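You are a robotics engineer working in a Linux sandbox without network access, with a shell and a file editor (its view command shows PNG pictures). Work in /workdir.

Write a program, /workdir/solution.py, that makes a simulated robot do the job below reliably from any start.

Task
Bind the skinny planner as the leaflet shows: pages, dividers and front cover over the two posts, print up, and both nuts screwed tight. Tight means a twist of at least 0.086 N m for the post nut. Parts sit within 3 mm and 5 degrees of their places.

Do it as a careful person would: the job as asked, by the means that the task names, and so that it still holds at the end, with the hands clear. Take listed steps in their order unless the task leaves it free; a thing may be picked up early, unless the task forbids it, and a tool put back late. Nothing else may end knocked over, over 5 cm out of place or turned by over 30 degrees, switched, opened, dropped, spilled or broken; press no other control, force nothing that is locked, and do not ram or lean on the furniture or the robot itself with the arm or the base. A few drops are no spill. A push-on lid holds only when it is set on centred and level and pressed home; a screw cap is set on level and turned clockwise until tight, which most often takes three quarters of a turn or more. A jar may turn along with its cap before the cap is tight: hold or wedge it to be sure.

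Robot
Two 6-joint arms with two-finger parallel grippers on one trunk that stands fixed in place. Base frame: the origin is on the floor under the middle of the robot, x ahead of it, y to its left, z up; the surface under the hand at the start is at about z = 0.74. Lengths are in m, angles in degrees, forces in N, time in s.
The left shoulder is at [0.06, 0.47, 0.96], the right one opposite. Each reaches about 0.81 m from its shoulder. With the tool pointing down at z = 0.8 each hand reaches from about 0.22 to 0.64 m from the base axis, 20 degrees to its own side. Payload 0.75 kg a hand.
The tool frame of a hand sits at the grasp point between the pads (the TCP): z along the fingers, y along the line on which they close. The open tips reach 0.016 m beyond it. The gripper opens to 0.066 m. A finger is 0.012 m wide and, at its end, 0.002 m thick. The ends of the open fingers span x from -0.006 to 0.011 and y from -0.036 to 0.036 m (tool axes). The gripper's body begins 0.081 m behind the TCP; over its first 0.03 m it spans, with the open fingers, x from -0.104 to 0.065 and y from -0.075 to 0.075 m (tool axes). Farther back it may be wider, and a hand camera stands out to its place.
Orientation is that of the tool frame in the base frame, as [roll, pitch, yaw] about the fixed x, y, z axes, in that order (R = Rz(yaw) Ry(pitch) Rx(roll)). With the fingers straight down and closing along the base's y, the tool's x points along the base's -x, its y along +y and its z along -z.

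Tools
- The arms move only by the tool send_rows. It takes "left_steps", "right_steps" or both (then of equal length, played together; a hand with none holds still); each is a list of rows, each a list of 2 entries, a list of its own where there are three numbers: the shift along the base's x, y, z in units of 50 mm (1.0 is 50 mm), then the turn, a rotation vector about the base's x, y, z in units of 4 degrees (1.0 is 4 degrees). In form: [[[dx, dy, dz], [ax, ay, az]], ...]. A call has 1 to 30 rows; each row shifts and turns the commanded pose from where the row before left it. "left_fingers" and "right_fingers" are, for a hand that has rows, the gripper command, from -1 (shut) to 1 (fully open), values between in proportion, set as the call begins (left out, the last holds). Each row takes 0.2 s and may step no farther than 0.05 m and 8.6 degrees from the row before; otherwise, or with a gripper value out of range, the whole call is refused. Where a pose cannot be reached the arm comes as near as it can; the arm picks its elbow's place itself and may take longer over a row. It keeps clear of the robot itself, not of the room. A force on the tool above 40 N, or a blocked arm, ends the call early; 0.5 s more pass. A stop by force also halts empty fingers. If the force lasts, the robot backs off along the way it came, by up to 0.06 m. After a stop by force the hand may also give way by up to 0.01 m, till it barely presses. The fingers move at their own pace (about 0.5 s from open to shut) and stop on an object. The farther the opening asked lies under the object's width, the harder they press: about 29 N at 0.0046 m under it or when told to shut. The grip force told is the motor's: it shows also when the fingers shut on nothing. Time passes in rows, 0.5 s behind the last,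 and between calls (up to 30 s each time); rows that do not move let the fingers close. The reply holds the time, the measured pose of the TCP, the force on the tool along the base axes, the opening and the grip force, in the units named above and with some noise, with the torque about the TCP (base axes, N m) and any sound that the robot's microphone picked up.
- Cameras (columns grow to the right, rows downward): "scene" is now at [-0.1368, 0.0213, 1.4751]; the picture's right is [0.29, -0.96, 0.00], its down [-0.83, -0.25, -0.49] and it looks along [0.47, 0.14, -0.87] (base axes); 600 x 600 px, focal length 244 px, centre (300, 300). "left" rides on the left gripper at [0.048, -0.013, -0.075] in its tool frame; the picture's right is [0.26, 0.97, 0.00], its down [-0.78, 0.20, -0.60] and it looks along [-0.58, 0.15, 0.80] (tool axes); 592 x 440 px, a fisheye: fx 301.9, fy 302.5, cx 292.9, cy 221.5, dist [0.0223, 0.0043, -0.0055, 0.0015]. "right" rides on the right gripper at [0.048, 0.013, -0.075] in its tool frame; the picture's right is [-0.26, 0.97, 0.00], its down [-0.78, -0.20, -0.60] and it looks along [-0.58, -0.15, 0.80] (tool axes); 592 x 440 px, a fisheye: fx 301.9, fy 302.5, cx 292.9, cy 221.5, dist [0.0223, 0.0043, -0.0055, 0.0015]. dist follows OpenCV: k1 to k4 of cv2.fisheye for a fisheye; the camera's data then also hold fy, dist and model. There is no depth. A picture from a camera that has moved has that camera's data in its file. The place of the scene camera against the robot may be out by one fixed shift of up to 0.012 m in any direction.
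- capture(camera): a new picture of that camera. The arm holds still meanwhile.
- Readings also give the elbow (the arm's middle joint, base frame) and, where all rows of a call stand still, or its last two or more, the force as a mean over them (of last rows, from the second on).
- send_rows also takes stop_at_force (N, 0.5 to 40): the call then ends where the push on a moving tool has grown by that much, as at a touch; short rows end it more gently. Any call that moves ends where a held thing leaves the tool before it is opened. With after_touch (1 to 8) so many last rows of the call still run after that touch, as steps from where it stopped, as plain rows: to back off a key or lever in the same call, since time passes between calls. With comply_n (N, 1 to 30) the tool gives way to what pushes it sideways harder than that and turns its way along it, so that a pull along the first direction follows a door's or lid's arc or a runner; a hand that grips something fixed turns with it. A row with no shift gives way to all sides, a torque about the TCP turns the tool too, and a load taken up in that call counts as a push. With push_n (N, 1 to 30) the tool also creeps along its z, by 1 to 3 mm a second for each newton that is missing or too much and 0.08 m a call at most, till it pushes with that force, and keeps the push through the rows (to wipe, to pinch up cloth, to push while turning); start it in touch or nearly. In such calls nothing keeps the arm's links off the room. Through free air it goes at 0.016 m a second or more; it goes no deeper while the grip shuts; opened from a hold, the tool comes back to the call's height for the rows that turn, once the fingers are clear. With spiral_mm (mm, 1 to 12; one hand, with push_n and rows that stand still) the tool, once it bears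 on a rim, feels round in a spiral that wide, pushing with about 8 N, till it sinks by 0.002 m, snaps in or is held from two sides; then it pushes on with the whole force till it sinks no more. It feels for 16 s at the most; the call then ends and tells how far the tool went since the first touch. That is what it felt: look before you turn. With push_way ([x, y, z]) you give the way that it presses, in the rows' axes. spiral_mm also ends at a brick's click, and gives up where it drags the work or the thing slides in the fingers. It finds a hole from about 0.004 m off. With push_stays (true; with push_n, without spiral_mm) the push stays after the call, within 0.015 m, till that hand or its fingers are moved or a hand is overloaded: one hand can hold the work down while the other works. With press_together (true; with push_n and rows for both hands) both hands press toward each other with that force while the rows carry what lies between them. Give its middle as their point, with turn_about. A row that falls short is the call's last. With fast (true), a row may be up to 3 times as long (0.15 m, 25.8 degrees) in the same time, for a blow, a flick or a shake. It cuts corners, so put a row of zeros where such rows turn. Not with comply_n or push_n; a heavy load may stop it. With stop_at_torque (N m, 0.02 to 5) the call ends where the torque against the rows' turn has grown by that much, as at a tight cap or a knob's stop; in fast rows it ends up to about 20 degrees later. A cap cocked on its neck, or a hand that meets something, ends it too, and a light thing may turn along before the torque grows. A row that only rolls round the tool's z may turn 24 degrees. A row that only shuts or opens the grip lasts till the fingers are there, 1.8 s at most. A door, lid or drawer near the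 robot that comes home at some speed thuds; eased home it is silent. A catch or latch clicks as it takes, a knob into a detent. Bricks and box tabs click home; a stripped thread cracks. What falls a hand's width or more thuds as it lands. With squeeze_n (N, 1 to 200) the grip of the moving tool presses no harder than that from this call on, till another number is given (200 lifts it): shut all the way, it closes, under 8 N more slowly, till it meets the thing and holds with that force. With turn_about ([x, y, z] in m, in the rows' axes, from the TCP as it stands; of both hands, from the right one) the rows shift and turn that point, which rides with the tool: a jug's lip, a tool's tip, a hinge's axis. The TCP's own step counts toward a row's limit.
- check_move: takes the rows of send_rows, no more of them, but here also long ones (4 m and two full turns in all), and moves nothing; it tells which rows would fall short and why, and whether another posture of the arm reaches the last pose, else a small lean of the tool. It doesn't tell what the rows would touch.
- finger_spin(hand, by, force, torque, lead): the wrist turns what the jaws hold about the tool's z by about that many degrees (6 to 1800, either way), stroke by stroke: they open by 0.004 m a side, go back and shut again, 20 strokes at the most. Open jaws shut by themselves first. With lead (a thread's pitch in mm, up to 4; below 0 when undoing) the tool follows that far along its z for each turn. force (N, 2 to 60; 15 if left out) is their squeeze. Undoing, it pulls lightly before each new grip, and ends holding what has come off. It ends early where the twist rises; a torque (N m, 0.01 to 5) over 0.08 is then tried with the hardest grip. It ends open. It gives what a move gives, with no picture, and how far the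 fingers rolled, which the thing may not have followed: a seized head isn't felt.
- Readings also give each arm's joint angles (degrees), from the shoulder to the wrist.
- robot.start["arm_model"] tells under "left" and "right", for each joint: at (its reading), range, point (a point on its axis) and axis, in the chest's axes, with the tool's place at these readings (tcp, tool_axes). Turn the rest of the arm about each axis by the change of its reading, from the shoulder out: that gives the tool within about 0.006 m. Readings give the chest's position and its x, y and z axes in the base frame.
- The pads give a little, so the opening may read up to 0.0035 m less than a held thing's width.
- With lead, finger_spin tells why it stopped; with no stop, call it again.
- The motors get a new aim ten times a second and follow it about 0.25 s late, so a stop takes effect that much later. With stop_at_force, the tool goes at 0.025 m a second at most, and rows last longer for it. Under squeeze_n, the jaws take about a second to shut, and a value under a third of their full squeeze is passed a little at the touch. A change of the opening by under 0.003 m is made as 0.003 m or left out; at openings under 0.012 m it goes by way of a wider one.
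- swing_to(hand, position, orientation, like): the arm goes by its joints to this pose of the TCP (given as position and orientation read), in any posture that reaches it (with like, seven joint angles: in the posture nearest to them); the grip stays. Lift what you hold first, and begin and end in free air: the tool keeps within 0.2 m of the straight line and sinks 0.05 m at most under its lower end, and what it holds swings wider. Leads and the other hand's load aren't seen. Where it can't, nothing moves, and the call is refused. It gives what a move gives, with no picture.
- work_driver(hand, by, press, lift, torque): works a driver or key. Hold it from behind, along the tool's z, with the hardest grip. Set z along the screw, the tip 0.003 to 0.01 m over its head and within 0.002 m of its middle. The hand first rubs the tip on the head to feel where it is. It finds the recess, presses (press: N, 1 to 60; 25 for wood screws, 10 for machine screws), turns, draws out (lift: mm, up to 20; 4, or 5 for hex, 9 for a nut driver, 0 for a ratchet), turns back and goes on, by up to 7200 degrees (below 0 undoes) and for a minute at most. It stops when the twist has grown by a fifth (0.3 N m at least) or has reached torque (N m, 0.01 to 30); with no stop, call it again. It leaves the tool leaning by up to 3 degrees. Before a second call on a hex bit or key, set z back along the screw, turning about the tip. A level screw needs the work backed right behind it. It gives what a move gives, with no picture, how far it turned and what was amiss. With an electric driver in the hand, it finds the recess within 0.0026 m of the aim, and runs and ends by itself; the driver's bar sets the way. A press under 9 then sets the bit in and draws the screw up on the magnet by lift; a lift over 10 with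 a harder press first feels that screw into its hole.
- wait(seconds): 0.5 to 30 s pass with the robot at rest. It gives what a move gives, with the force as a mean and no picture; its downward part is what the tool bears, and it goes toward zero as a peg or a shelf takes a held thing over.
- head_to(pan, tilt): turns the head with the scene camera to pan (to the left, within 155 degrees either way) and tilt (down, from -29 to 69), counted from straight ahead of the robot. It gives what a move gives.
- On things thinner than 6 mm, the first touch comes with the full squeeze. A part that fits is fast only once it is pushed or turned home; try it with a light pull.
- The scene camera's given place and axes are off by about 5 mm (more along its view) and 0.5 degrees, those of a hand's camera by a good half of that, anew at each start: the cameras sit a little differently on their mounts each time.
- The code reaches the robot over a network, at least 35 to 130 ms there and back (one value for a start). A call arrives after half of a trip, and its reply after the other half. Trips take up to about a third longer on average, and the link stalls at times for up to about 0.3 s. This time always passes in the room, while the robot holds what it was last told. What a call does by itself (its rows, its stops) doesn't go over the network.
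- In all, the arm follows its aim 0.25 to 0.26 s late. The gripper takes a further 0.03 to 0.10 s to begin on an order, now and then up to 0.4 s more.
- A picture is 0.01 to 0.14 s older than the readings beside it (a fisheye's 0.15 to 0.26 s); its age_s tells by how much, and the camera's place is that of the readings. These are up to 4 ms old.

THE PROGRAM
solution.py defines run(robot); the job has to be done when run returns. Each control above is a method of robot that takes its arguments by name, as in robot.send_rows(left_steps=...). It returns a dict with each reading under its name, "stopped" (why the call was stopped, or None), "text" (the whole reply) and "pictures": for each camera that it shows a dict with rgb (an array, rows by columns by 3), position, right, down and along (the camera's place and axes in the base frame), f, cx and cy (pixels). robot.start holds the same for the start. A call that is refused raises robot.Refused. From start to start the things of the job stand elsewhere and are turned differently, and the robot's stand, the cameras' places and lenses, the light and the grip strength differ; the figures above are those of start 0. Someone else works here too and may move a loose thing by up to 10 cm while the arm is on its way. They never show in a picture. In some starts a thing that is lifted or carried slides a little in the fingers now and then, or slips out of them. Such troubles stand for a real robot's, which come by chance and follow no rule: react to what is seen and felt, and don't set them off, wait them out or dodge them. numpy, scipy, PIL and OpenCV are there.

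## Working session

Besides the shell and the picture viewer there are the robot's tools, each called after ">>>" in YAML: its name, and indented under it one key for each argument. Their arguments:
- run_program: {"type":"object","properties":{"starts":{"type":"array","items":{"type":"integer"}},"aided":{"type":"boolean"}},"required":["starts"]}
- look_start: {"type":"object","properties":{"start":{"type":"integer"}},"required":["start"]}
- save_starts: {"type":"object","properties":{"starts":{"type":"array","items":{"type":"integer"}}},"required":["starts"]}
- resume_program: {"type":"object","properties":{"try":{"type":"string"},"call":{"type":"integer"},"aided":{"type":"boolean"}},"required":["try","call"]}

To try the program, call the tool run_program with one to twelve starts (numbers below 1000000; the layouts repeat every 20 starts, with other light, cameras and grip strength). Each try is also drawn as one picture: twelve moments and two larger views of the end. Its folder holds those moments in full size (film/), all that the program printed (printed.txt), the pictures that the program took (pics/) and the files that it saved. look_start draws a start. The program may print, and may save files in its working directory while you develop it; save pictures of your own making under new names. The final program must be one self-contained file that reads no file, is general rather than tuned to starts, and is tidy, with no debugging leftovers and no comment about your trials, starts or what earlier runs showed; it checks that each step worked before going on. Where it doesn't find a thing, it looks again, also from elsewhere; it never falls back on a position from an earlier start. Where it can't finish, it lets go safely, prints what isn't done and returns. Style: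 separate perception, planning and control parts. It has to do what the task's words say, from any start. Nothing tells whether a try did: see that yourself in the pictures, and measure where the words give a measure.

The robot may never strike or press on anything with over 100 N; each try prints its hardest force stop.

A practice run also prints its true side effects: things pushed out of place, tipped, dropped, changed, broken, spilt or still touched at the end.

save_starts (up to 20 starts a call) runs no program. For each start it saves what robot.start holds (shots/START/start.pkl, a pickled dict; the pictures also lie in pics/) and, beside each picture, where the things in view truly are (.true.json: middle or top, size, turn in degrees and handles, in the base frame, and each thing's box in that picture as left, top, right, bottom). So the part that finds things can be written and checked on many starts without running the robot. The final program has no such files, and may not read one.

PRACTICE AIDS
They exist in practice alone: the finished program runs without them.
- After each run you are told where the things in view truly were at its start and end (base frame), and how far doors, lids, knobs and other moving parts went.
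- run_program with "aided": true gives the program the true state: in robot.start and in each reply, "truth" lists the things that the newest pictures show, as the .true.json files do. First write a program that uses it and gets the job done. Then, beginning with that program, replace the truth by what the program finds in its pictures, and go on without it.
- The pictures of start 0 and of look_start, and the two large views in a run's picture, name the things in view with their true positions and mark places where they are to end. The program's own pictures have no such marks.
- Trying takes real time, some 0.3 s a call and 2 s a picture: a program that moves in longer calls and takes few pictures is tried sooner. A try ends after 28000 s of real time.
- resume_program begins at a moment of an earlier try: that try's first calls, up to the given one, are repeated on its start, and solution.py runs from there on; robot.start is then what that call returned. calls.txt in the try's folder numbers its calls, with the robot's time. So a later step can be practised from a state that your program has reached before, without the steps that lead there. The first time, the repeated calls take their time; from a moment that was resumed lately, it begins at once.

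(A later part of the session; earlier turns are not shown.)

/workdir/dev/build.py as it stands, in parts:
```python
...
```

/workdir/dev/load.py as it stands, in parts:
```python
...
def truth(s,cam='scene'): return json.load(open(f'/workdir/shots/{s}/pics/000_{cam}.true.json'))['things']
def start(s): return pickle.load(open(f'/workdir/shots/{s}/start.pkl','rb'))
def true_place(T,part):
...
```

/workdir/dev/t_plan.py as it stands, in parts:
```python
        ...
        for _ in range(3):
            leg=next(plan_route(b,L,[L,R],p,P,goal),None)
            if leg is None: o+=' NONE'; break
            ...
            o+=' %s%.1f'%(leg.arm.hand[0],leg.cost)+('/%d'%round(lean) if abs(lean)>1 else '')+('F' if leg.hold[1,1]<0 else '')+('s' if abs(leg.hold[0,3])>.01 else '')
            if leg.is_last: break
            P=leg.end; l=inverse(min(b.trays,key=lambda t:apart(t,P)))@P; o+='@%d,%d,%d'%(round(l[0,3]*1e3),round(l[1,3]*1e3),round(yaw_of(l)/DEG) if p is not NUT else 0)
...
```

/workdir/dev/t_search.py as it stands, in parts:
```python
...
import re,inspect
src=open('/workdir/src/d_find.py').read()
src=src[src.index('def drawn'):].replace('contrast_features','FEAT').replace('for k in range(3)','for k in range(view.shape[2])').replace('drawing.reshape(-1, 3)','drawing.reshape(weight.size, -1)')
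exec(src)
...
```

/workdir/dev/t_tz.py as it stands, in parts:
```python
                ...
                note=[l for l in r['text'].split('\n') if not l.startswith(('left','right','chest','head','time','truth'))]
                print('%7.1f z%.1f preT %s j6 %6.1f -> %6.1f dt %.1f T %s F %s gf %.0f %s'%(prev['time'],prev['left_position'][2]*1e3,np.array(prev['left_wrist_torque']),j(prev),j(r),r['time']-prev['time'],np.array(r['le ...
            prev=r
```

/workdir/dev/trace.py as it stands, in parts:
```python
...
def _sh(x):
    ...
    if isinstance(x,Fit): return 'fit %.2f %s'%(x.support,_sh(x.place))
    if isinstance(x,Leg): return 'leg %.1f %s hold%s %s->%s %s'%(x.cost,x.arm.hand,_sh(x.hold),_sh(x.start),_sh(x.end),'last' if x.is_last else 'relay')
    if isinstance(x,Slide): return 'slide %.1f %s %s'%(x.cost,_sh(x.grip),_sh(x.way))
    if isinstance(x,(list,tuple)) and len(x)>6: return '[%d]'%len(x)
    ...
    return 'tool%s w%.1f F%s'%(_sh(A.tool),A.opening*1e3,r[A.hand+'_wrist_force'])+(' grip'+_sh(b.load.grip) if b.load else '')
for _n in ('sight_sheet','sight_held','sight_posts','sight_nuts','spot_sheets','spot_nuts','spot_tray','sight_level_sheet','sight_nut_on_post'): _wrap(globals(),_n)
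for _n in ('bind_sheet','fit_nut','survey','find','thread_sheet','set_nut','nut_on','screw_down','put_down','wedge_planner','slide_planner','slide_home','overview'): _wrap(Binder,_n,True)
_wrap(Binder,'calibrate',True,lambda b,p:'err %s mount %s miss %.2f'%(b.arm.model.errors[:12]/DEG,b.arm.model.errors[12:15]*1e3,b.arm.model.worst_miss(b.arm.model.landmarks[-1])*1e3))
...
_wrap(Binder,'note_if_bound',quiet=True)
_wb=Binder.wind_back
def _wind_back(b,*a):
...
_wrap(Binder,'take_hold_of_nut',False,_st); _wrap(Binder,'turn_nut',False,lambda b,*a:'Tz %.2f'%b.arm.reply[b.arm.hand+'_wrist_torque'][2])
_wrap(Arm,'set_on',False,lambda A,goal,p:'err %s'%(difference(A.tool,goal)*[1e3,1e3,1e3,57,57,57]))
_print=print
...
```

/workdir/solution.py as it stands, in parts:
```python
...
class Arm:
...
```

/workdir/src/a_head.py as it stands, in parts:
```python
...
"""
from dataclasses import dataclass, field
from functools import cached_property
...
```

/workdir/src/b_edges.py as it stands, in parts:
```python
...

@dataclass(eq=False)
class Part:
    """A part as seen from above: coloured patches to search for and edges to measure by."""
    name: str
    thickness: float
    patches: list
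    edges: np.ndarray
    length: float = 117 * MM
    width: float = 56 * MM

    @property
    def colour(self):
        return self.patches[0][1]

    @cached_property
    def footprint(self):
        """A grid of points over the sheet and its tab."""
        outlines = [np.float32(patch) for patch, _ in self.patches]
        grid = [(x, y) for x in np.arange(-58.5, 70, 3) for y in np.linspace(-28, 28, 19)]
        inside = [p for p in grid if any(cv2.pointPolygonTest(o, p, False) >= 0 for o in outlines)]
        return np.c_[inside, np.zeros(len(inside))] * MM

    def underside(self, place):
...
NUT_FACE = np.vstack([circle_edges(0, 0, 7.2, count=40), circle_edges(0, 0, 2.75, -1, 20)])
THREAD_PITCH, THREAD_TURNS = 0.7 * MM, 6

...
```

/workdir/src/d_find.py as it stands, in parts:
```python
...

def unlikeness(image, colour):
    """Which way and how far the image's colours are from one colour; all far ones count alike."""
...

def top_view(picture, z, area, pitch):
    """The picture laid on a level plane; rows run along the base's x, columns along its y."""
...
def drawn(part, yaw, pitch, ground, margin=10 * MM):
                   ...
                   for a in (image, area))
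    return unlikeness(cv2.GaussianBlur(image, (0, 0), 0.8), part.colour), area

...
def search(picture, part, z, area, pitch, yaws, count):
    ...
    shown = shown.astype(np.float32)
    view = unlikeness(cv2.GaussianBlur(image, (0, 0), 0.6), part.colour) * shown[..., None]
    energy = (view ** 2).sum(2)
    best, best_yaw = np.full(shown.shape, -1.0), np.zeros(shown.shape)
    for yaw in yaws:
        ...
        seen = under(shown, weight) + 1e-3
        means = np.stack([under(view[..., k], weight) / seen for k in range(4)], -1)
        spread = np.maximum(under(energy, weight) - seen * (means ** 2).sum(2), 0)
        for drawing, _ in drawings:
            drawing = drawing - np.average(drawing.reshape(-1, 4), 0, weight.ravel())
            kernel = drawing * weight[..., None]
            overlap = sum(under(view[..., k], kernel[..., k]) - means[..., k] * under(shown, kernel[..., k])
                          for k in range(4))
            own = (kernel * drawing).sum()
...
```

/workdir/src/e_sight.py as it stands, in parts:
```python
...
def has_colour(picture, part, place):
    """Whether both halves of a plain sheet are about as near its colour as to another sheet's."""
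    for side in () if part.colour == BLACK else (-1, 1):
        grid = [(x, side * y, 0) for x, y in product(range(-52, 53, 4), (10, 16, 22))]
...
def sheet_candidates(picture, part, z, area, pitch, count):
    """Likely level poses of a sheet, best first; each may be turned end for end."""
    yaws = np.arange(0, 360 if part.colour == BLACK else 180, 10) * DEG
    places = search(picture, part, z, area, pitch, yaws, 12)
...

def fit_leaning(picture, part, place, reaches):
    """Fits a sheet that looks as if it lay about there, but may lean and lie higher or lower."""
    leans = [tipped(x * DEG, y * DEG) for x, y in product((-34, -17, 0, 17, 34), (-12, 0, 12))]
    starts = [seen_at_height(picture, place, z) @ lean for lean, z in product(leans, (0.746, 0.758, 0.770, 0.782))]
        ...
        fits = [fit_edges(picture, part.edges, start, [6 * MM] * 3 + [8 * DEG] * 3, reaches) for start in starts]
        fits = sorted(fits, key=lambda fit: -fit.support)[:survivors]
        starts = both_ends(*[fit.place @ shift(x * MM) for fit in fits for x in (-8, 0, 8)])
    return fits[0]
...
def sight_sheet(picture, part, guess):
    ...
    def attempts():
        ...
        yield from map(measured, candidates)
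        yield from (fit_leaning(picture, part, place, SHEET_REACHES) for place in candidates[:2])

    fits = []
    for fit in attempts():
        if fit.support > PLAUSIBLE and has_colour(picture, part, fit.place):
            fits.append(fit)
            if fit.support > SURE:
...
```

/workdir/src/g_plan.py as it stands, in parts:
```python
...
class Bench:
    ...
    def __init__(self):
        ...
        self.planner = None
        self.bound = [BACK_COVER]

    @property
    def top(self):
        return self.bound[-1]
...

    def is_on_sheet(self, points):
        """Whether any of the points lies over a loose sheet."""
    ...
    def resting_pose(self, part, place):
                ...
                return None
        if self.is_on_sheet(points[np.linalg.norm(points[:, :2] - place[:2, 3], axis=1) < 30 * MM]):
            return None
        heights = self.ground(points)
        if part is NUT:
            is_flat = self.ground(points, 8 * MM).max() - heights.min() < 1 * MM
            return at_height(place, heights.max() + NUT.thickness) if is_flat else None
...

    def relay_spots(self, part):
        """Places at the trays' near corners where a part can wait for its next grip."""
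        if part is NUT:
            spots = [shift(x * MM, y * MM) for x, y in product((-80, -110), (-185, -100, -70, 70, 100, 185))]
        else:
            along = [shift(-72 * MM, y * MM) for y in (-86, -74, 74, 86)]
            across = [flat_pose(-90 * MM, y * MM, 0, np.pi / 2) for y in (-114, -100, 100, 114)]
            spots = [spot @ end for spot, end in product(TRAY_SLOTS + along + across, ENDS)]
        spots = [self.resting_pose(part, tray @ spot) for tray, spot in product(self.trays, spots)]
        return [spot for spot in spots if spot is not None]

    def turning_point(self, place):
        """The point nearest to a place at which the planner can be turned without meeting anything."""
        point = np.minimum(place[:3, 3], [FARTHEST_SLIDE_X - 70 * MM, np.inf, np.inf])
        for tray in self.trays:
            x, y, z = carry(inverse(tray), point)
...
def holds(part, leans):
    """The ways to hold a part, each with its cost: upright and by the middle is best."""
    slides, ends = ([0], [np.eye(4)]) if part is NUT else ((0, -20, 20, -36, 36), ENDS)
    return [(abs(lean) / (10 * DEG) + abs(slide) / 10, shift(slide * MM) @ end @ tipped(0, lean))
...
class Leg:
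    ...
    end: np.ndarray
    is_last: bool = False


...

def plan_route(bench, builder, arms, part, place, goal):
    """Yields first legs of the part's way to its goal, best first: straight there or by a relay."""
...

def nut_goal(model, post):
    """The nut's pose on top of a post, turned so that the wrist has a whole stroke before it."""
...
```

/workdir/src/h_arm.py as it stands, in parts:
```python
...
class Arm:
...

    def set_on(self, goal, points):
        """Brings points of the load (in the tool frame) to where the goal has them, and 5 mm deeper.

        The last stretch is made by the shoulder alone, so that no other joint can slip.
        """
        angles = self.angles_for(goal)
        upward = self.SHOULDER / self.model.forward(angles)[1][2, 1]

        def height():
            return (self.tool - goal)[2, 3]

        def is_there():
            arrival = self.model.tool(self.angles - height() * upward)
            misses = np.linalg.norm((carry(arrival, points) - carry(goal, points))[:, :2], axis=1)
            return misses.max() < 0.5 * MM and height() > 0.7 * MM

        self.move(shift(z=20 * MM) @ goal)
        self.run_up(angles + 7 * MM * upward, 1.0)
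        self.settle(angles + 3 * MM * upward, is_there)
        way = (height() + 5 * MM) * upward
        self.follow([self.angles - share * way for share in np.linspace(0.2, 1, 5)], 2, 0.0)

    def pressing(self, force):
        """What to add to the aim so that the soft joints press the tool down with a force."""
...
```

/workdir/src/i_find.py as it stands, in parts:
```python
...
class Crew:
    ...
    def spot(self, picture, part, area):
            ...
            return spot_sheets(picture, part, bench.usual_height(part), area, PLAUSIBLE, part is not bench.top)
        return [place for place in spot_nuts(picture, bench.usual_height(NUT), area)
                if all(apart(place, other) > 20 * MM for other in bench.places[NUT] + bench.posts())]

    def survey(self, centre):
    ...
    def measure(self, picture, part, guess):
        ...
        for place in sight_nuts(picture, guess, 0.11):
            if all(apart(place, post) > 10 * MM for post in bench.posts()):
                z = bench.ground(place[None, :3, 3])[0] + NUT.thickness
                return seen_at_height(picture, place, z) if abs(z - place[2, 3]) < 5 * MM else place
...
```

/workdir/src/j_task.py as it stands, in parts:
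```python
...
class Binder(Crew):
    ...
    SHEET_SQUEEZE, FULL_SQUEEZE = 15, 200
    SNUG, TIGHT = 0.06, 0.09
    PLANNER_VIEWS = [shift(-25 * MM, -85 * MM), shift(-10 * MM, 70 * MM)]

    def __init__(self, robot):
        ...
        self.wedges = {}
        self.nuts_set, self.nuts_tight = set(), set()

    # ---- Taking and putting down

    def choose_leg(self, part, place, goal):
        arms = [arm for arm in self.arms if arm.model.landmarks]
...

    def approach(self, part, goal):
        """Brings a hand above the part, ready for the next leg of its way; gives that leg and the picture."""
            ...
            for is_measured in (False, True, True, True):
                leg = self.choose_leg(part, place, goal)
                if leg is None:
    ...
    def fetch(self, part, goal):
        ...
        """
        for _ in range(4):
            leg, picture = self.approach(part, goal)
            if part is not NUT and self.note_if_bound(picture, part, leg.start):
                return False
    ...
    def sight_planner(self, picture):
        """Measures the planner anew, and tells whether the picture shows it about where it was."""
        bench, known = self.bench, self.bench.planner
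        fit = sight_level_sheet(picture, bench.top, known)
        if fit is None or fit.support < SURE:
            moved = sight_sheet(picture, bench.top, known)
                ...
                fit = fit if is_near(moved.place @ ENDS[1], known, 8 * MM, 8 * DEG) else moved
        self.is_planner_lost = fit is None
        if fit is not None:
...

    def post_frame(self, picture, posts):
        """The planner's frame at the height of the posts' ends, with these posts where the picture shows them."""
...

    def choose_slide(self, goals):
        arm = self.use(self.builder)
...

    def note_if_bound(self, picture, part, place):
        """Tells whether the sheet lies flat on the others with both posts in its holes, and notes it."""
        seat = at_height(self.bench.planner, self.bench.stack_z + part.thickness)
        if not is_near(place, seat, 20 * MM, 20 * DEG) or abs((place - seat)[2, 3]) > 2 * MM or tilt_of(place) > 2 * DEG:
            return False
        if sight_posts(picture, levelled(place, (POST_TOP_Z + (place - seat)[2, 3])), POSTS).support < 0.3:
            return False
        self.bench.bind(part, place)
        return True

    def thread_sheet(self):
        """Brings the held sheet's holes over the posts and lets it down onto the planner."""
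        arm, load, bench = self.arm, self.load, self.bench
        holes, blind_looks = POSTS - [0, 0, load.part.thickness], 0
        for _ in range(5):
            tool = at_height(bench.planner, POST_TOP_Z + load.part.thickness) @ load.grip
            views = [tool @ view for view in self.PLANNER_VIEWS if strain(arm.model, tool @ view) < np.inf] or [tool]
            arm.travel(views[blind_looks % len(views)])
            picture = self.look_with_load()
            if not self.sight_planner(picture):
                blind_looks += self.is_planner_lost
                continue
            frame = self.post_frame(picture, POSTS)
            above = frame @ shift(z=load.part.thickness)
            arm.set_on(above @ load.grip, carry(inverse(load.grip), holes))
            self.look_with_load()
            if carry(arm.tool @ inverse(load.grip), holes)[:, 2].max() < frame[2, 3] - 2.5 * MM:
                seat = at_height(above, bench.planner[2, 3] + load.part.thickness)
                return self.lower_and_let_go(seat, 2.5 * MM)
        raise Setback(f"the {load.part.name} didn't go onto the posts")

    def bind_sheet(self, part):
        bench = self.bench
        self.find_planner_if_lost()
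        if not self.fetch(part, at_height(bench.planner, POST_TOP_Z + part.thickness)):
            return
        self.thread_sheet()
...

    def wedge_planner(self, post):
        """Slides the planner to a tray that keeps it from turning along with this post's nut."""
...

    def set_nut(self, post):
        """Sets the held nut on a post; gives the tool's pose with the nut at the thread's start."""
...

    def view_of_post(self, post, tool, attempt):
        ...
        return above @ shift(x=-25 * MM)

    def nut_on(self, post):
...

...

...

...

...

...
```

```bash
cd /workdir && python - <<'EOF'
def sub(f,old,new,count=1):
    s=open('src/'+f).read(); assert s.count(old)>=1,(f,old); open('src/'+f,'w').write(s.replace(old,new,count))
s=open('src/d_find.py').read()
a=s.index('def unlikeness'); b=s.index('def top_view')
s=s[:a]+'''def appearance(image, part):
    """What a part is searched by. Round a plain sheet, all colours that are far from its own count alike."""
    if not part.is_plain:
        return contrast_features(image)
    way = (contrast_features(image) - contrast_features(part.colour)) * np.float32([0.5, 1, 1])
    far = np.linalg.norm(way, axis=-1, keepdims=True)
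    return np.concatenate([way / (0.3 + far), far ** 2 / (0.04 + far ** 2)], -1)


'''+s[b:]
s=s.replace('unlikeness(cv2.GaussianBlur(image, (0, 0), 0.8), part.colour)','appearance(cv2.GaussianBlur(image, (0, 0), 0.8), part)').replace('unlikeness(cv2.GaussianBlur(image, (0, 0), 0.6), part.colour)','appearance(cv2.GaussianBlur(image, (0, 0), 0.6), part)')
s=s.replace('for k in range(4)], -1)','for k in channels], -1)').replace('drawing.reshape(-1, 4)','drawing.reshape(weight.size, -1)').replace('for k in range(4))','for k in channels)')
s=s.replace('''    energy = (view ** 2).sum(2)
''','''    energy, channels = (view ** 2).sum(2), range(view.shape[2])
''')
open('src/d_find.py','w').write(s)
sub('b_edges.py','''    @cached_property
    def footprint''','''    @property
    def is_plain(self):
        return self.colour != BLACK

    @cached_property
    def footprint''')
sub('e_sight.py','for side in () if part.colour == BLACK else (-1, 1):','for side in (-1, 1) if part.is_plain else ():')
sub('e_sight.py','360 if part.colour == BLACK else 180','180 if part.is_plain else 360')
sub('e_sight.py','''def fit_leaning(picture, part, place, reaches):
    """Fits a sheet that looks as if it lay about there, but may lean and lie higher or lower."""
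''','''def could_lie(part, place):
    """Whether a sheet's lowest corner is somewhere between the table and the posts' ends."""
    return TABLE_Z - 10 * MM < part.underside(place)[:, 2].min() < POST_TOP_Z + 10 * MM


def fit_leaning(picture, part, place, reaches):
    """Fits a sheet that looks as if it lay about there, but may lean and lie higher or lower."""
''')
sub('e_sight.py','''        fits = sorted(fits, key=lambda fit: -fit.support)[:survivors]
''','''        fits = sorted(fits, key=lambda fit: (not could_lie(part, fit.place), -fit.support))[:survivors]
''')
sub('e_sight.py','''        if fit.support > PLAUSIBLE and has_colour(picture, part, fit.place):
''','''        if fit.support > PLAUSIBLE and could_lie(part, fit.place) and has_colour(picture, part, fit.place):
''')
EOF
sed -i 's/g=load(os.path.dirname(f)+f.\/000_{cam}.png.); pic.image\*=white_balance(g).astype(np.float32)/g=white_balance(load(os.path.dirname(f)+f"\/000_{cam}.png")); pic.image*=g.astype(np.float32); pic.ceiling=255*g/' dev/load.py; tail -5 dev/load.py
python dev/t_drop2.py 018_start200 week 84 98 99 | cut -c1-170 & python dev/t_meas2.py | grep -v "back cover\|right.*teal"; wait
```

```text
def load_hand(f,cam,w):
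    pic=load(f)
    if cam!='scene': hide_fingers(pic,told_mount(cam),w)
    g=white_balance(load(os.path.dirname(f)+f"/000_{cam}.png")); pic.image*=g.astype(np.float32); pic.ceiling=255*g
    return pic
84 left [0.367, 0.254, 0.752] 69.0 20
   cand [359. 264. 763.] [ 0.  0. 70.] lying 0.43 [361.3 264.8 762.9] [-0.13  0.06 71.26] leaning 0.75 [359.4 265.8 755.4] [26.43 -1.96 71.98] 0.7s
   cand [545. 249. 763.] [ 0.  0. 80.] lying 0.42 [542.7 217.  765.9] [-0.    1.78 80.11] leaning 0.55 [527.  256.5 774.7] [-46.71  -1.59 -99.98] 0.7s
   cand [554. 309. 763.] [ 0.  0. 80.] lying 0.35 [562.1 332.1 763.8] [ 0.58  0.64 79.66] leaning 0.53 [557.1 317.9 753.2] [23.99  0.65 81.19] 0.7s
   cand [551. 282. 763.] [ 0.  0. 80.] lying 0.32 [548.3 246.9 764.6] [ -0.13  -1.04 -99.58] leaning 0.51 [541.1 288.4 765.4] [ -46.18   -2.33 -100.95] 0.7s
98 left [0.367, 0.254, 0.752] 69.0 20
   cand [362. 254. 763.] [ 0.  0. 70.] lying 0.43 [364.5 260.  754.2] [-0.23 -0.42 71.48] leaning 0.97 [361.  255.6 759.5] [22.42 -0.22 71.46] 1.3s
   cand [557.  331.5 763. ] [ 0.  0. 80.] lying 0.36 [562.3 342.3 767.2] [ -0.07  -0.74 -99.1 ] leaning 0.50 [561.1 331.7 752.7] [26.5   0.17 81.63] 1.3s
   cand [547. 239. 763.] [ 0.  0. 80.] lying 0.33 [548.  236.6 762.5] [ 0.45  1.53 79.78] leaning 0.74 [540.5 231.6 752.5] [-35.45   0.03 -98.52] 1.2s
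   cand [552. 304. 763.] [ 0.  0. 80.] lying 0.38 [557.  294.4 766.2] [-0.9  -0.77 82.5 ] leaning 0.67 [515.5 283.1 778.2] [37.06 -0.18 81.2 ] 1.3s
99 left [0.367, 0.254, 0.752] 69.0 20
   cand [362. 254. 763.] [ 0.  0. 70.] lying 0.44 [364.3 259.1 754. ] [ 0.66 -0.22 71.45] leaning 0.98 [361.5 255.  759.7] [22.43 -0.11 71.44] 1.3s
   cand [559.5 336.5 763. ] [ 0.  0. 80.] lying 0.35 [559.4 319.6 767.6] [ -0.33  -0.46 -98.63] leaning 0.52 [568.1 347.6 750.8] [24.71 -1.39 83.45] 1.2s
   cand [542. 199. 763.] [ 0.  0. 80.] lying 0.32 [545.1 204.2 765.3] [ 0.31  0.8  80.69] leaning 0.56 [532.5 203.5 766.4] [19.16 -3.84 91.28] 1.2s
   cand [554.5 309.  763. ] [ 0.  0. 80.] lying 0.38 [553.1 290.8 769.6] [  0.52   1.24 -96.95] leaning 0.74 [519.8 286.7 776. ] [37.28 -0.81 82.46] 1.2s
miss 018_start200 88 week pages [321.2 451.2 763. ] [ 0.    0.   90.64] [367. 254.   0.] [ 0.  0. 69.] False
miss 018_start200 93 week pages [322.4 454.8 763. ] [ 0.    0.   87.46] [367. 254.   0.] [ 0.  0. 69.] False
('018_start214', 'left') p46 note pages [-10.51  -2.51   2.73] 2 sup 0.92 bound 1
253 [0.83 0.87 0.97 1.  ] 60.685081243515015
```

```bash
cd /workdir && python - <<'EOF'
def sub(f,old,new,count=1):
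    s=open('src/'+f).read(); assert s.count(old)>=1,(f,old); open('src/'+f,'w').write(s.replace(old,new,count))
sub('e_sight.py','''        yield from (fit_leaning(picture, part, place, SHEET_REACHES) for place in candidates[:2])
''','''        leaning = (fit_leaning(picture, part, place, SHEET_REACHES) for place in candidates[:2])
        yield from (fit for fit in leaning if fit.support > SURE)
''')
# ---- C
sub('g_plan.py','''        self.bound = [BACK_COVER]

''','''        self.bound = [BACK_COVER]
        self.thread_left = {}

''')
sub('g_plan.py','''    def is_on_sheet(self, points):''','''    def is_at_post(self, nut):
        """Whether what looks like a loose nut is more likely a post, or the nut on it."""
        return any(apart(nut, end) < (25 if post in self.thread_left else 10) * MM
                   for post, end in enumerate(self.posts()))

    def is_on_sheet(self, points):''')
sub('g_plan.py','''        if self.is_on_sheet(points[np.linalg.norm(points[:, :2] - place[:2, 3], axis=1) < 30 * MM]):
''','''        if self.is_on_sheet(points[np.abs(carry(inverse(place), points)[:, 0]) < 8 * MM]):
''')
sub('g_plan.py','self.ground(points, 8 * MM).max()','self.ground(points, 13 * MM).max()')
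s=open('src/g_plan.py').read()
a=s.index('    def relay_spots'); b=s.index('    def turning_point')
s=s[:a]+'''    def relay_spots(self, part):
        """Places where a part can wait for its next grip: a nut between the arms, a sheet at the trays."""
        if part is NUT:
            spots = [shift(x * MM, y * MM) for x, y in product(range(245, 400, 30), range(-120, 121, 30))]
            spots.sort(key=lambda spot: np.hypot(spot[0, 3], abs(spot[1, 3]) + 0.55))
        else:
            along = [(-72, 74), (-72, 86), (-110, 175), (-70, 175), (-30, 175)]
            across = [(-90, 100), (-90, 114), (15, 43), (-185, 100)]
            spots = [flat_pose(x * MM, side * y * MM, 0, yaw) for places, yaw in ((along, 0), (across, np.pi / 2))
                     for (x, y), side in product(places, (1, -1))]
            spots = [tray @ spot @ end for tray, spot, end in product(self.trays, TRAY_SLOTS + spots, ENDS)]
        spots = [self.resting_pose(part, spot) for spot in spots]
        return [spot for spot in spots if spot is not None][:12 if part is NUT else None]

'''+s[b:]
s=s.replace('''    slides, ends = ([0], [np.eye(4)]) if part''','''    slides, ends = ([1.5], [np.eye(4)]) if part''')
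s=s.replace('''    is_last: bool = False
''','''    onward: "Leg" = None
''')
a=s.index('def plan_route'); b=s.index('def nut_goal')
s=s[:a]+'''def plan_route(bench, builder, arms, part, place, goal, visited):
    """Yields first legs of the part's way to its goal, best first: straight there or by a new relay."""
    def last_legs(start, enough):
        return plan_legs(bench, builder, part, start, [goal], [0] if part is NUT else LEANS, enough)

    legs = last_legs(place, 4)
    yield from (leg for leg in legs if leg.cost < RELAY_COST)
    legs = [leg for leg in legs if leg.cost >= RELAY_COST]
    for spot in bench.relay_spots(part):
        if all(apart(spot, other) > 30 * MM for other in [place, *visited]):
            for onward, arm in product(last_legs(spot, 1), arms):
                for leg in plan_legs(bench, arm, part, place, stances(part, spot), LEANS, 3 if part is NUT else 1):
                    legs.append(replace(leg, cost=leg.cost + RELAY_COST + onward.cost, onward=onward))
    yield from sorted(legs, key=lambda leg: leg.cost)


'''+s[b:]
open('src/g_plan.py','w').write(s)
sub('a_head.py','from dataclasses import dataclass, field','from dataclasses import dataclass, field, replace')
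sub('i_find.py','''        return [place for place in spot_nuts(picture, bench.usual_height(NUT), area)
                if all(apart(place, other) > 20 * MM for other in bench.places[NUT] + bench.posts())]
''','''        return [place for place in spot_nuts(picture, bench.usual_height(NUT), area)
                if not bench.is_at_post(place) and all(apart(place, other) > 20 * MM for other in bench.places[NUT])]
''')
sub('i_find.py','''            if all(apart(place, post) > 10 * MM for post in bench.posts()):
''','''            if not bench.is_at_post(place):
''')
# ---- B
s=open('src/h_arm.py').read()
a=s.index('    def set_on'); b=s.index('    def pressing')
s=s[:a]+'''    def set_on(self, goal, points):
        """Brings points of the load (in the tool frame) through where the goal has them, to 3 mm deeper.

        The last stretch is made by the shoulder alone, so that no other joint can slip.
        """
        angles = self.angles_for(goal)
        upward = self.SHOULDER / self.model.forward(angles)[1][2, 1]

        def height():
            return (self.tool - goal)[2, 3]

        def is_there():
            arrival = self.model.tool(self.angles - height() * upward)
            misses = np.linalg.norm((carry(arrival, points) - carry(goal, points))[:, :2], axis=1)
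            return misses.max() < 0.5 * MM and height() > 2.7 * MM

        self.move(shift(z=22 * MM) @ goal)
        self.run_up(angles + 9 * MM * upward, 1.0)
        self.settle(angles + 5 * MM * upward, is_there)
        way = (height() + 3 * MM) * upward
        self.follow([self.angles - share * way for share in np.linspace(0.2, 1, 5)], 2, 0.0)

'''+s[b:]
open('src/h_arm.py','w').write(s)
EOF
sed -i 's/plan_route(b,L,\[L,R\],p,P,goal),None)/plan_route(b,L,[L,R],p,P,goal,[]),None)/; s/if leg.is_last: break/if leg.onward is None: break/' dev/t_plan.py
time (python dev/t_plan.py 0 1 2 3 4 5 6 7 8 9 > /tmp/o1 & python dev/t_plan.py 10 11 12 13 14 15 16 17 18 19 > /tmp/o2; wait; cat /tmp/o1 /tmp/o2)
```

```text
 0 | l0.2 | r3.0@-72,86,180 l0.2F | l0.2 | l0.3 | l0.2 | l1.4/-7F | l0.4 | l0.5 10s
 1 | l0.2 | r3.0@-72,74,0 l0.3F | l0.2 | l0.3 | l0.3 | l1.5/-7 | l0.4 | l0.4 13s
 2 | l0.1 | r2.9@-72,86,0 l0.2 | l0.1 | l0.2 | l0.1 | l2.0/-15 | l0.4 | l0.4 12s
 3 | l0.0 | r2.8@-72,74,0 l0.2 | l0.0 | l0.1 | l0.0 | r2.8@15,86,0 l0.1 | l0.4 | r3.0@-67,60,0 l0.4 25s
 4 | l0.1 | r2.9@-72,74,0 l0.2 | l0.1 | l2.0/-15 | l0.1 | r2.9@-72,74,0 l0.2 | l0.4 | r3.0@-15,160,0 l0.4 25s
 5 | l0.3 | r2.9@-72,86,180 l0.2F | l0.3 | l1.0/-7F | l0.3 | r2.9@-72,86,180 l0.2F | l0.4 | l1.5 32s
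 6 | l0.1 | r2.9@-72,86,0 l0.2 | l0.1 | l0.2 | l0.1 | l0.2 | l0.4 | l0.4 16s
 7 | l0.0 | l2.7/-22 | l0.1 | l0.1 | l0.1 | l0.1 | l0.4 | l0.4 14s
 8 | l0.1 | r3.0@-72,74,0 l0.2 | l0.1 | l0.2 | l0.1 | l0.2 | l0.4 | l0.4 11s
 9 | l0.0 | r2.8@-72,74,0 l0.1 | l0.1 | l0.1 | l0.0 | l1.3/-7 | l0.4 | l0.4 10s
10 | l0.1 | r5.9@-90,114,90 l3.3/7 | l0.1 | r6.0@-90,114,90 l3.3/7 | l0.1 | r4.9@-90,114,90 l2.3/7 | l0.4 | r3.1@-35,179,0 l0.4 75s
11 | l0.2 | r3.0@-72,86,180 l0.2F | l0.3 | l1.1/-7F | l0.2 | r3.0@-72,86,180 l0.2F | l0.4 | r3.1@-6,158,0 l0.4 23s
12 | l0.1 | r2.9@-72,86,0 l0.2 | l0.2 | l1.2/-7 | l0.1 | r2.9@-72,86,0 l0.2 | l0.4 | r3.0@-69,85,0 l0.4 26s
13 | l0.0 | r2.8@-72,74,0 l0.1 | l0.0 | l1.2/-7 | l0.0 | r2.8@-72,74,0 l0.1 | l0.4 | r3.0@-73,82,0 l0.4 24s
14 | l0.1 | r2.9@-72,74,0 l0.2 | l0.1 | l0.2 | l0.1 | r2.9@15,86,0 l0.2 | l0.4 | r3.1@-65,40,0 l0.4 23s
15 | l0.1 | r2.9@-72,86,0 l0.2 | l0.1 | l0.2 | l0.1 | l1.4/-7 | l0.4 | l0.5 13s
16 | l0.3 | r2.9@-72,86,180 l0.1F | l0.3 | l0.3F | l0.3 | l2.0/-15F | l0.4 | l0.4 11s
17 | l2.8@-73,-86,0 l0.3F | r3.4@-72,86,0 l0.8F | l0.3F | r4.1@-72,86,180 l1.3/7F | l2.0/-7F | r3.8@-72,86,0 l1.1/-7F | l0.4 | r3.1@-82,171,0 l0.4 46s
18 | l0.3 | l2.1/-15F | l0.2 | l0.3F | l0.3 | l0.3F | l0.5 | l0.4 0s
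19 | l0.2 | r3.0@-72,86,180 l0.2F | l0.2 | l2.1/-15F | l0.3 | r3.0@-72,86,180 l0.2F | l0.4 | r3.0@-74,102,0 l0.4 28s
real	4m30.090s
user	7m16.329s
sys	0m0.201s
```

```bash
cd /workdir && python - <<'EOF'
def sub(f,old,new,count=1):
    s=open('src/'+f).read(); assert s.count(old)>=1,(f,old); open('src/'+f,'w').write(s.replace(old,new,count))
def between(f,a,b,new):
    s=open('src/'+f).read(); i=s.index(a); j=s.index(b,i); open('src/'+f,'w').write(s[:i]+new+s[j:])
J='j_task.py'
sub('b_edges.py','THREAD_PITCH, THREAD_TURNS = 0.7 * MM, 6','NUT_SEAT_Z = 0.777\nTHREAD_ANGLE, THREAD_LENGTH = 6 * 360 * DEG, 4.2 * MM')
sub(J,'''        self.nuts_set, self.nuts_tight = set(), set()
''','''        self.nuts_tight = set()
''')
between(J,'    def choose_leg','    def approach','''    def is_allowed(self, part, leg):
        """Whether the robot would let the arms go through a leg and the one after it."""
        if leg.onward is not None and not self.is_allowed(part, leg.onward):
            return False
        start, end = (spot @ grip_at(part, leg.hold, full_depth(part)) for spot in (leg.start, leg.end))
        return self.use(leg.arm).accepts(lifted(start), start, lifted(start), lifted(end), end)

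    def choose_leg(self, part, place, goal, visited):
        arms = [arm for arm in self.arms if arm.model.landmarks]
        legs = plan_route(self.bench, self.builder, arms, part, place, goal, visited)
        return next((leg for leg in legs if self.is_allowed(part, leg)), None)

''')
sub(J,'def approach(self, part, goal):','def approach(self, part, goal, visited):')
sub(J,'self.choose_leg(part, place, goal)','self.choose_leg(part, place, goal, visited)')
sub(J,'''        for _ in range(4):
            leg, picture = self.approach(part, goal)
''','''        visited = []
        for _ in range(4):
            leg, picture = self.approach(part, goal, visited)
''')
sub(J,'''            if leg.is_last:
                return True
''','''            if leg.onward is None:
                return True
            visited.append(leg.start)
''')
between(J,'        bench, known = self.bench, self.bench.planner','        self.is_planner_lost = fit is None','''        bench, known = self.bench, self.bench.planner
        fit = sight_stack(picture, bench.top, known)
''')
between(J,'    def post_frame','    def choose_slide','''    def post_frame(self, picture, posts, must_see):
        """The planner's frame at the height of the posts' ends, with these posts where the picture shows them.

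        Where it doesn't show them, they are taken to be in the middle of their holes, unless they must be seen.
        """
        frame = shift(z=POST_TOP_Z - self.bench.stack_z) @ self.bench.planner
        fit = sight_posts(picture, frame, posts)
        return levelled(fit.place) if fit.support > 0.5 else None if must_see else frame

''')
between(J,'    def note_if_bound','    def bind_sheet','''    def note_if_bound(self, picture, part, place):
        """Tells whether the sheet lies flat on the others with both posts in its holes, and notes it."""
        seat = at_height(self.bench.planner, self.bench.stack_z + part.thickness)
        rise = (place - seat)[2, 3]
        if not is_near(place, seat, 20 * MM, 20 * DEG) or abs(rise) > 2 * MM or tilt_of(place) > 3 * DEG:
            return False
        if sight_posts(picture, levelled(place, POST_TOP_Z + rise), POSTS).support < 0.3:
            return False
        self.bench.bind(part, place)
        return True

    def thread_sheet(self):
        """Brings the held sheet's holes over the posts and lets it down onto the planner."""
        arm, load, bench = self.arm, self.load, self.bench
        holes, blind_looks = POSTS - [0, 0, load.part.thickness], 0
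        for _ in range(7):
            tool = at_height(bench.planner, POST_TOP_Z + load.part.thickness) @ load.grip
            views = [tool @ view for view in self.PLANNER_VIEWS if strain(arm.model, tool @ view) < np.inf] or [tool]
            arm.travel(views[blind_looks % len(views)])
            picture = self.look_with_load()
            if abs(load.grip[2, 1]) > np.sin(4 * DEG):
                raise Setback(f"the {load.part.name} sits askew between the fingers")
            frame = self.post_frame(picture, POSTS, blind_looks < 2) if self.sight_planner(picture) else None
            if frame is None:
                blind_looks += 1
                continue
            above = frame @ shift(z=load.part.thickness)
            arm.set_on(shift(z=-2 * MM) @ above @ load.grip, carry(inverse(load.grip), holes))
            self.look_with_load()
            depths = frame[2, 3] - carry(arm.tool @ inverse(load.grip), holes)[:, 2]
            if depths.mean() > 3.2 * MM and depths.min() > 1.8 * MM:
                seat = at_height(above, bench.planner[2, 3] + load.part.thickness)
                return self.lower_and_let_go(seat, 2.5 * MM)
        raise Setback(f"the {load.part.name} didn't go onto the posts")

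''')
between(J,'    def set_nut','    # ---- The whole job','''    def view_of_post(self, post, tool, attempt):
        """A pose above the tool's from which the camera sees a post and most of the planner."""
        centre = self.bench.planner[:2, 3] * 0.4 + self.bench.posts()[post][:2, 3] * 0.6
        above = pose(tool[:3, :3], [*centre, TRAVEL_Z + (10 + 15 * (attempt % 2)) * MM])
        return above @ shift(x=-25 * MM)

    def set_nut(self, post):
        """Sets the held nut on a post, down to the start of the thread."""
        arm, load, bench = self.arm, self.load, self.bench
        for attempt in range(7):
            goal = nut_goal(arm.model, bench.posts()[post]) @ load.grip
            arm.travel(self.view_of_post(post, goal, attempt))
            picture = self.look_with_load()
            frame = self.post_frame(picture, POSTS[[post]], attempt < 2) if self.sight_planner(picture) else None
            if frame is None:
                continue
            self.check_wedge(post)
            end = frame @ shift(*POSTS[post])
            goal = at_height(nut_goal(arm.model, end), end[2, 3] + NUT.thickness - 2 * MM) @ load.grip
            arm.set_on(goal, carry(inverse(load.grip), [[0, 0, -NUT.thickness]]))
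            if (arm.tool - goal)[2, 3] < -0.2 * MM:
                self.load, bench.thread_left[post] = None, THREAD_ANGLE
                return
        raise Setback("the nut didn't go onto its post")

    def nut_place(self, post):
        """Where the nut is on its post, going by the thread that is left."""
        gap = THREAD_LENGTH * max(self.bench.thread_left[post], 0) / THREAD_ANGLE
        return at_height(nut_goal(self.builder.model, self.bench.posts()[post]), NUT_SEAT_Z + gap)

    def has_nut(self, post):
        """Looks whether the nut that was set on a post is there."""
        arm = self.use(self.builder)
        for attempt in range(4):
            arm.travel(self.view_of_post(post, self.nut_place(post) @ DOWN, attempt))
            picture = arm.look()
            if self.sight_planner(picture) and shows_nut(picture, self.nut_place(post)):
                return True
        if self.is_planner_lost:
            raise Setback("the planner isn't where it was")
        del self.bench.thread_left[post]
        return False

    def reach_for_nut(self, post):
        """Brings the open fingers down round a nut that is on its post."""
        arm, tool = self.arm, self.nut_place(post) @ grip_at(NUT, np.eye(4), 5 * MM)
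        arm.grip(opening_for(NUT))
        arm.move(lifted(tool), shift(z=14 * MM) @ tool, pace=8 * MM)
        arm.run_up(arm.angles_for(tool), 0.6)

    def face_nut(self, post, stroke):
        """Sees to it that the open fingers reach far down the nut and have it well between their pads."""
        arm, bench = self.arm, self.bench
        for _ in range(4):
            picture = arm.look()
            fit = sight_round_post(picture, bench.top, bench.planner, POSTS[post])
            if fit is None or not shows_nut(picture, at_height(fit.place @ shift(*POSTS[post]), self.nut_place(post)[2, 3])):
                raise Setback("the nut isn't between the fingers")
            bench.planner = levelled(fit.place, bench.stack_z)
            self.check_wedge(post)
            nut = at_height(sight_nut_face(picture, self.nut_place(post)), NUT_SEAT_Z + fit.place[2, 3] - bench.stack_z)
            tool = nut @ grip_at(NUT, shift(stroke.offset), stroke.depth)
            if (np.abs(inverse(tool) @ arm.tool)[:3, 3] < stroke.leeway).all():
                return
            arm.settle(arm.angles_for(tool), lambda: is_near(arm.tool, tool, 1.1 * MM))

    def turn_nut(self, post, stroke):
        """One clockwise stroke with the nut pressed down; tells whether the twist has ended it."""
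        arm = self.arm
        arm.grip(0, squeeze_n=self.FULL_SQUEEZE)
        if not arm.holds(NUT):
            raise Setback("the fingers didn't close on the nut on its post")
        start, push = arm.angles[5], arm.pressing(stroke.press)
        if stroke.press:
            arm.send([arm.aim + push] * 3)
        count = int(np.ceil(stroke.angle / stroke.step))
        aims = [arm.aim - Arm.WRIST * stroke.angle * min(row / count, 1) for row in range(1, count + 3)]
        is_stopped = not arm.send(aims, stop_at_torque=stroke.torque)
        self.bench.thread_left[post] -= start - arm.angles[5]
        if is_stopped and "torque" not in str(arm.reply["stopped"]):
            raise Setback(f"the turning of the nut was cut short ({arm.reply['stopped']})")
        if stroke.press and not is_stopped:
            arm.send([arm.aim - push])
        arm.grip(opening_for(NUT))
        arm.send([arm.aim + Arm.WRIST * (start - arm.angles[5])] * 3)
        return is_stopped

    def regrip_and_turn(self, post, stroke):
        self.face_nut(post, stroke)
        return self.turn_nut(post, stroke)

    def screw_down(self, post):
        """Runs the nut down its thread, then tightens it with ever shorter strokes and more twist."""
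        left = self.bench.thread_left
        while left[post] > 150 * DEG:
            if self.regrip_and_turn(post, replace(RUN_DOWN, angle=min(RUN_DOWN.angle, left[post] - 60 * DEG))):
                break
        for stroke, count in TIGHTENING:
            if not any(self.regrip_and_turn(post, stroke) for _ in range(count)):
                raise Setback("the nut turns on without getting tight")

    def fit_nut(self, post):
        bench = self.bench
        self.find_planner_if_lost()
        if not self.is_wedged(post):
            self.wedge_planner(post)
        if post in bench.thread_left and self.has_nut(post):
            self.check_wedge(post)
            self.reach_for_nut(post)
        else:
            self.fetch(NUT, nut_goal(self.builder.model, bench.posts()[post]))
            self.set_nut(post)
            self.turn_nut(post, CATCH_THREAD)
        self.screw_down(post)
        self.let_go()
        if not self.has_nut(post):
            raise Setback("the nut isn't on its post")
        self.nuts_tight.add(post)

''')
sub(J,'''    def wedge_planner(self, post):''','''    def check_wedge(self, post):
        if not self.is_wedged(post):
            raise Setback("the planner has left its place by the tray")

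    def wedge_planner(self, post):''')
sub(J,'''    SNUG, TIGHT = 0.06, 0.09
''','')
sub('g_plan.py','''@dataclass
class Slide:''','''@dataclass
class Stroke:
    """One turn of the wrist with a nut: how far, in what steps, to what twist (N m) and under what press (N).

    The fingers reach `depth` below the top of the seated nut, with its middle `offset` along their pads.
    """
    angle: float
    step: float
    torque: float
    press: float
    depth: float = 8 * MM
    offset: float = 2.5 * MM
    leeway: tuple = (1.8 * MM, 2.5 * MM, 1.2 * MM)


CATCH_THREAD = Stroke(270 * DEG, 22.5 * DEG, 0.06, 10)
RUN_DOWN = Stroke(270 * DEG, 22.5 * DEG, 0.06, 0, 6 * MM, 1 * MM, (2.5 * MM, 3.5 * MM, 2 * MM))
TIGHTENING = [(Stroke(60 * DEG, 5 * DEG, 0.06, 8), 10), (Stroke(30 * DEG, 3 * DEG, 0.09, 8), 8)]


@dataclass
class Slide:''')
s=open('dev/trace.py').read()
s=s.replace("'sight_level_sheet','sight_nut_on_post')","'sight_stack')").replace("'nut_on',","'has_nut',").replace("'last' if x.is_last else 'relay'","'last' if x.onward is None else 'relay'")
a=s.index("_wb=Binder.wind_back"); b=s.index("_wrap(Arm,'set_on'")
s=s[:a]+'''_fn=Binder.face_nut
def _face_nut(b,post,stroke):
    _S['all']=True
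    try: _fn(b,post,stroke)
    finally: _S['all']=False
    _log('= face_nut nut in tool',(inverse(b.arm.tool)@b.nut_place(post))[:3,3]*1e3,'z %.1f'%(b.arm.tool[2,3]*1e3),'planner',_sh(b.bench.planner))
Binder.face_nut=_face_nut
_tn=Binder.turn_nut
def _turn_nut(b,post,stroke):
    A=b.arm; send=A.send; left=b.bench.thread_left[post]; o=[]
    def spy(aims,**k):
        if 'stop_at_torque' in k: o.append('z%.1f w%.1f F%s T%.2f'%(A.tool[2,3]*1e3,A.opening*1e3,A.reply[A.hand+'_wrist_force'],A.reply[A.hand+'_wrist_torque'][2]))
        r=send(aims,**k)
        if 'stop_at_torque' in k: o.append('-> z%.1f w%.1f F%s T%.2f'%(A.tool[2,3]*1e3,A.opening*1e3,A.reply[A.hand+'_wrist_force'],A.reply[A.hand+'_wrist_torque'][2]))
        return r
    A.send=spy; r='ERR'
    try: r=_tn(b,post,stroke); return r
    finally:
        del A.send
        _log('= turn_nut %d/%d t%.3f p%d %s left %d'%((left-b.bench.thread_left[post])/DEG,stroke.angle/DEG+.01,stroke.torque,stroke.press,{True:'STOP',False:'free'}.get(r,r),b.bench.thread_left[post]/DEG),' '.join(o).replace(', ',' '))
Binder.turn_nut=_turn_nut
_wrap(globals(),'sight_round_post')
'''+s[b:]
s=s.replace("if isinstance(x,Slide):","if isinstance(x,Stroke): return '.'\n    if isinstance(x,Slide):")
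open('dev/trace.py','w').write(s)
EOF
cat > dev/x10.py <<'EOF'
# bare-post tightening experiment
_CAP_T=900
def _work(b):
    key=round(b.robot.start['left_position'][0],4); V={KEYS}.get(key,0)
    _log('VARIANT',V)
    b.persist(3,b.meet_planner)
    for part in LEAFLET_ORDER[:2]: b.persist(3,b.meet_sheet,part)
    post=0
    b.persist(3,b.fit_nut,post)
    if V==0: return b.persist(2,b.park)
    def more():
        b.has_nut(post); b.reach_for_nut(post)
        if V==1:
            for _ in range(6): b.regrip_and_turn(post,Stroke(25*DEG,3*DEG,.115,8))
        if V==2:
            for _ in range(8): b.regrip_and_turn(post,Stroke(25*DEG,3*DEG,.16,12,12*MM))
        if V==3:
            for tq in (.09,.12,.15):
                b.face_nut(post,TIGHTENING[0][0])
                r=b.robot.finger_spin(hand=b.arm.hand,by=60,force=30,torque=tq,lead=.7); b.arm.read(r); b.arm.aim,b.arm.bias=b.arm.angles.copy(),np.zeros(6); b.arm.grip(opening_for(NUT))
        b.face_nut(post,TIGHTENING[0][0]); b.let_go()
    b.persist(1,more); b.persist(2,b.park)
Binder.work=_work
_ga=grip_at
def grip_at(part,hold,depth): return _ga(part,hold,2.5*MM if part is BACK_COVER else depth)
EOF
python - <<'EOF'
import pickle
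K={round(pickle.load(open(f'/workdir/shots/{s}/start.pkl','rb'))['left_position'][0],4):v for v,s in enumerate((6,7,8,9))}
print(K); s=open('/workdir/dev/x10.py').read().replace('{KEYS}',repr(K)); open('/workdir/dev/x10.py','w').write(s)
EOF
python dev/build.py dev/trace.py dev/x10.py; python -m pyflakes solution.py 2>&1 | head
```

```text
{0.3419: 0, 0.4047: 1, 0.3547: 2, 0.4125: 3}
2155 lines
python3.13: No module named pyflakes
```

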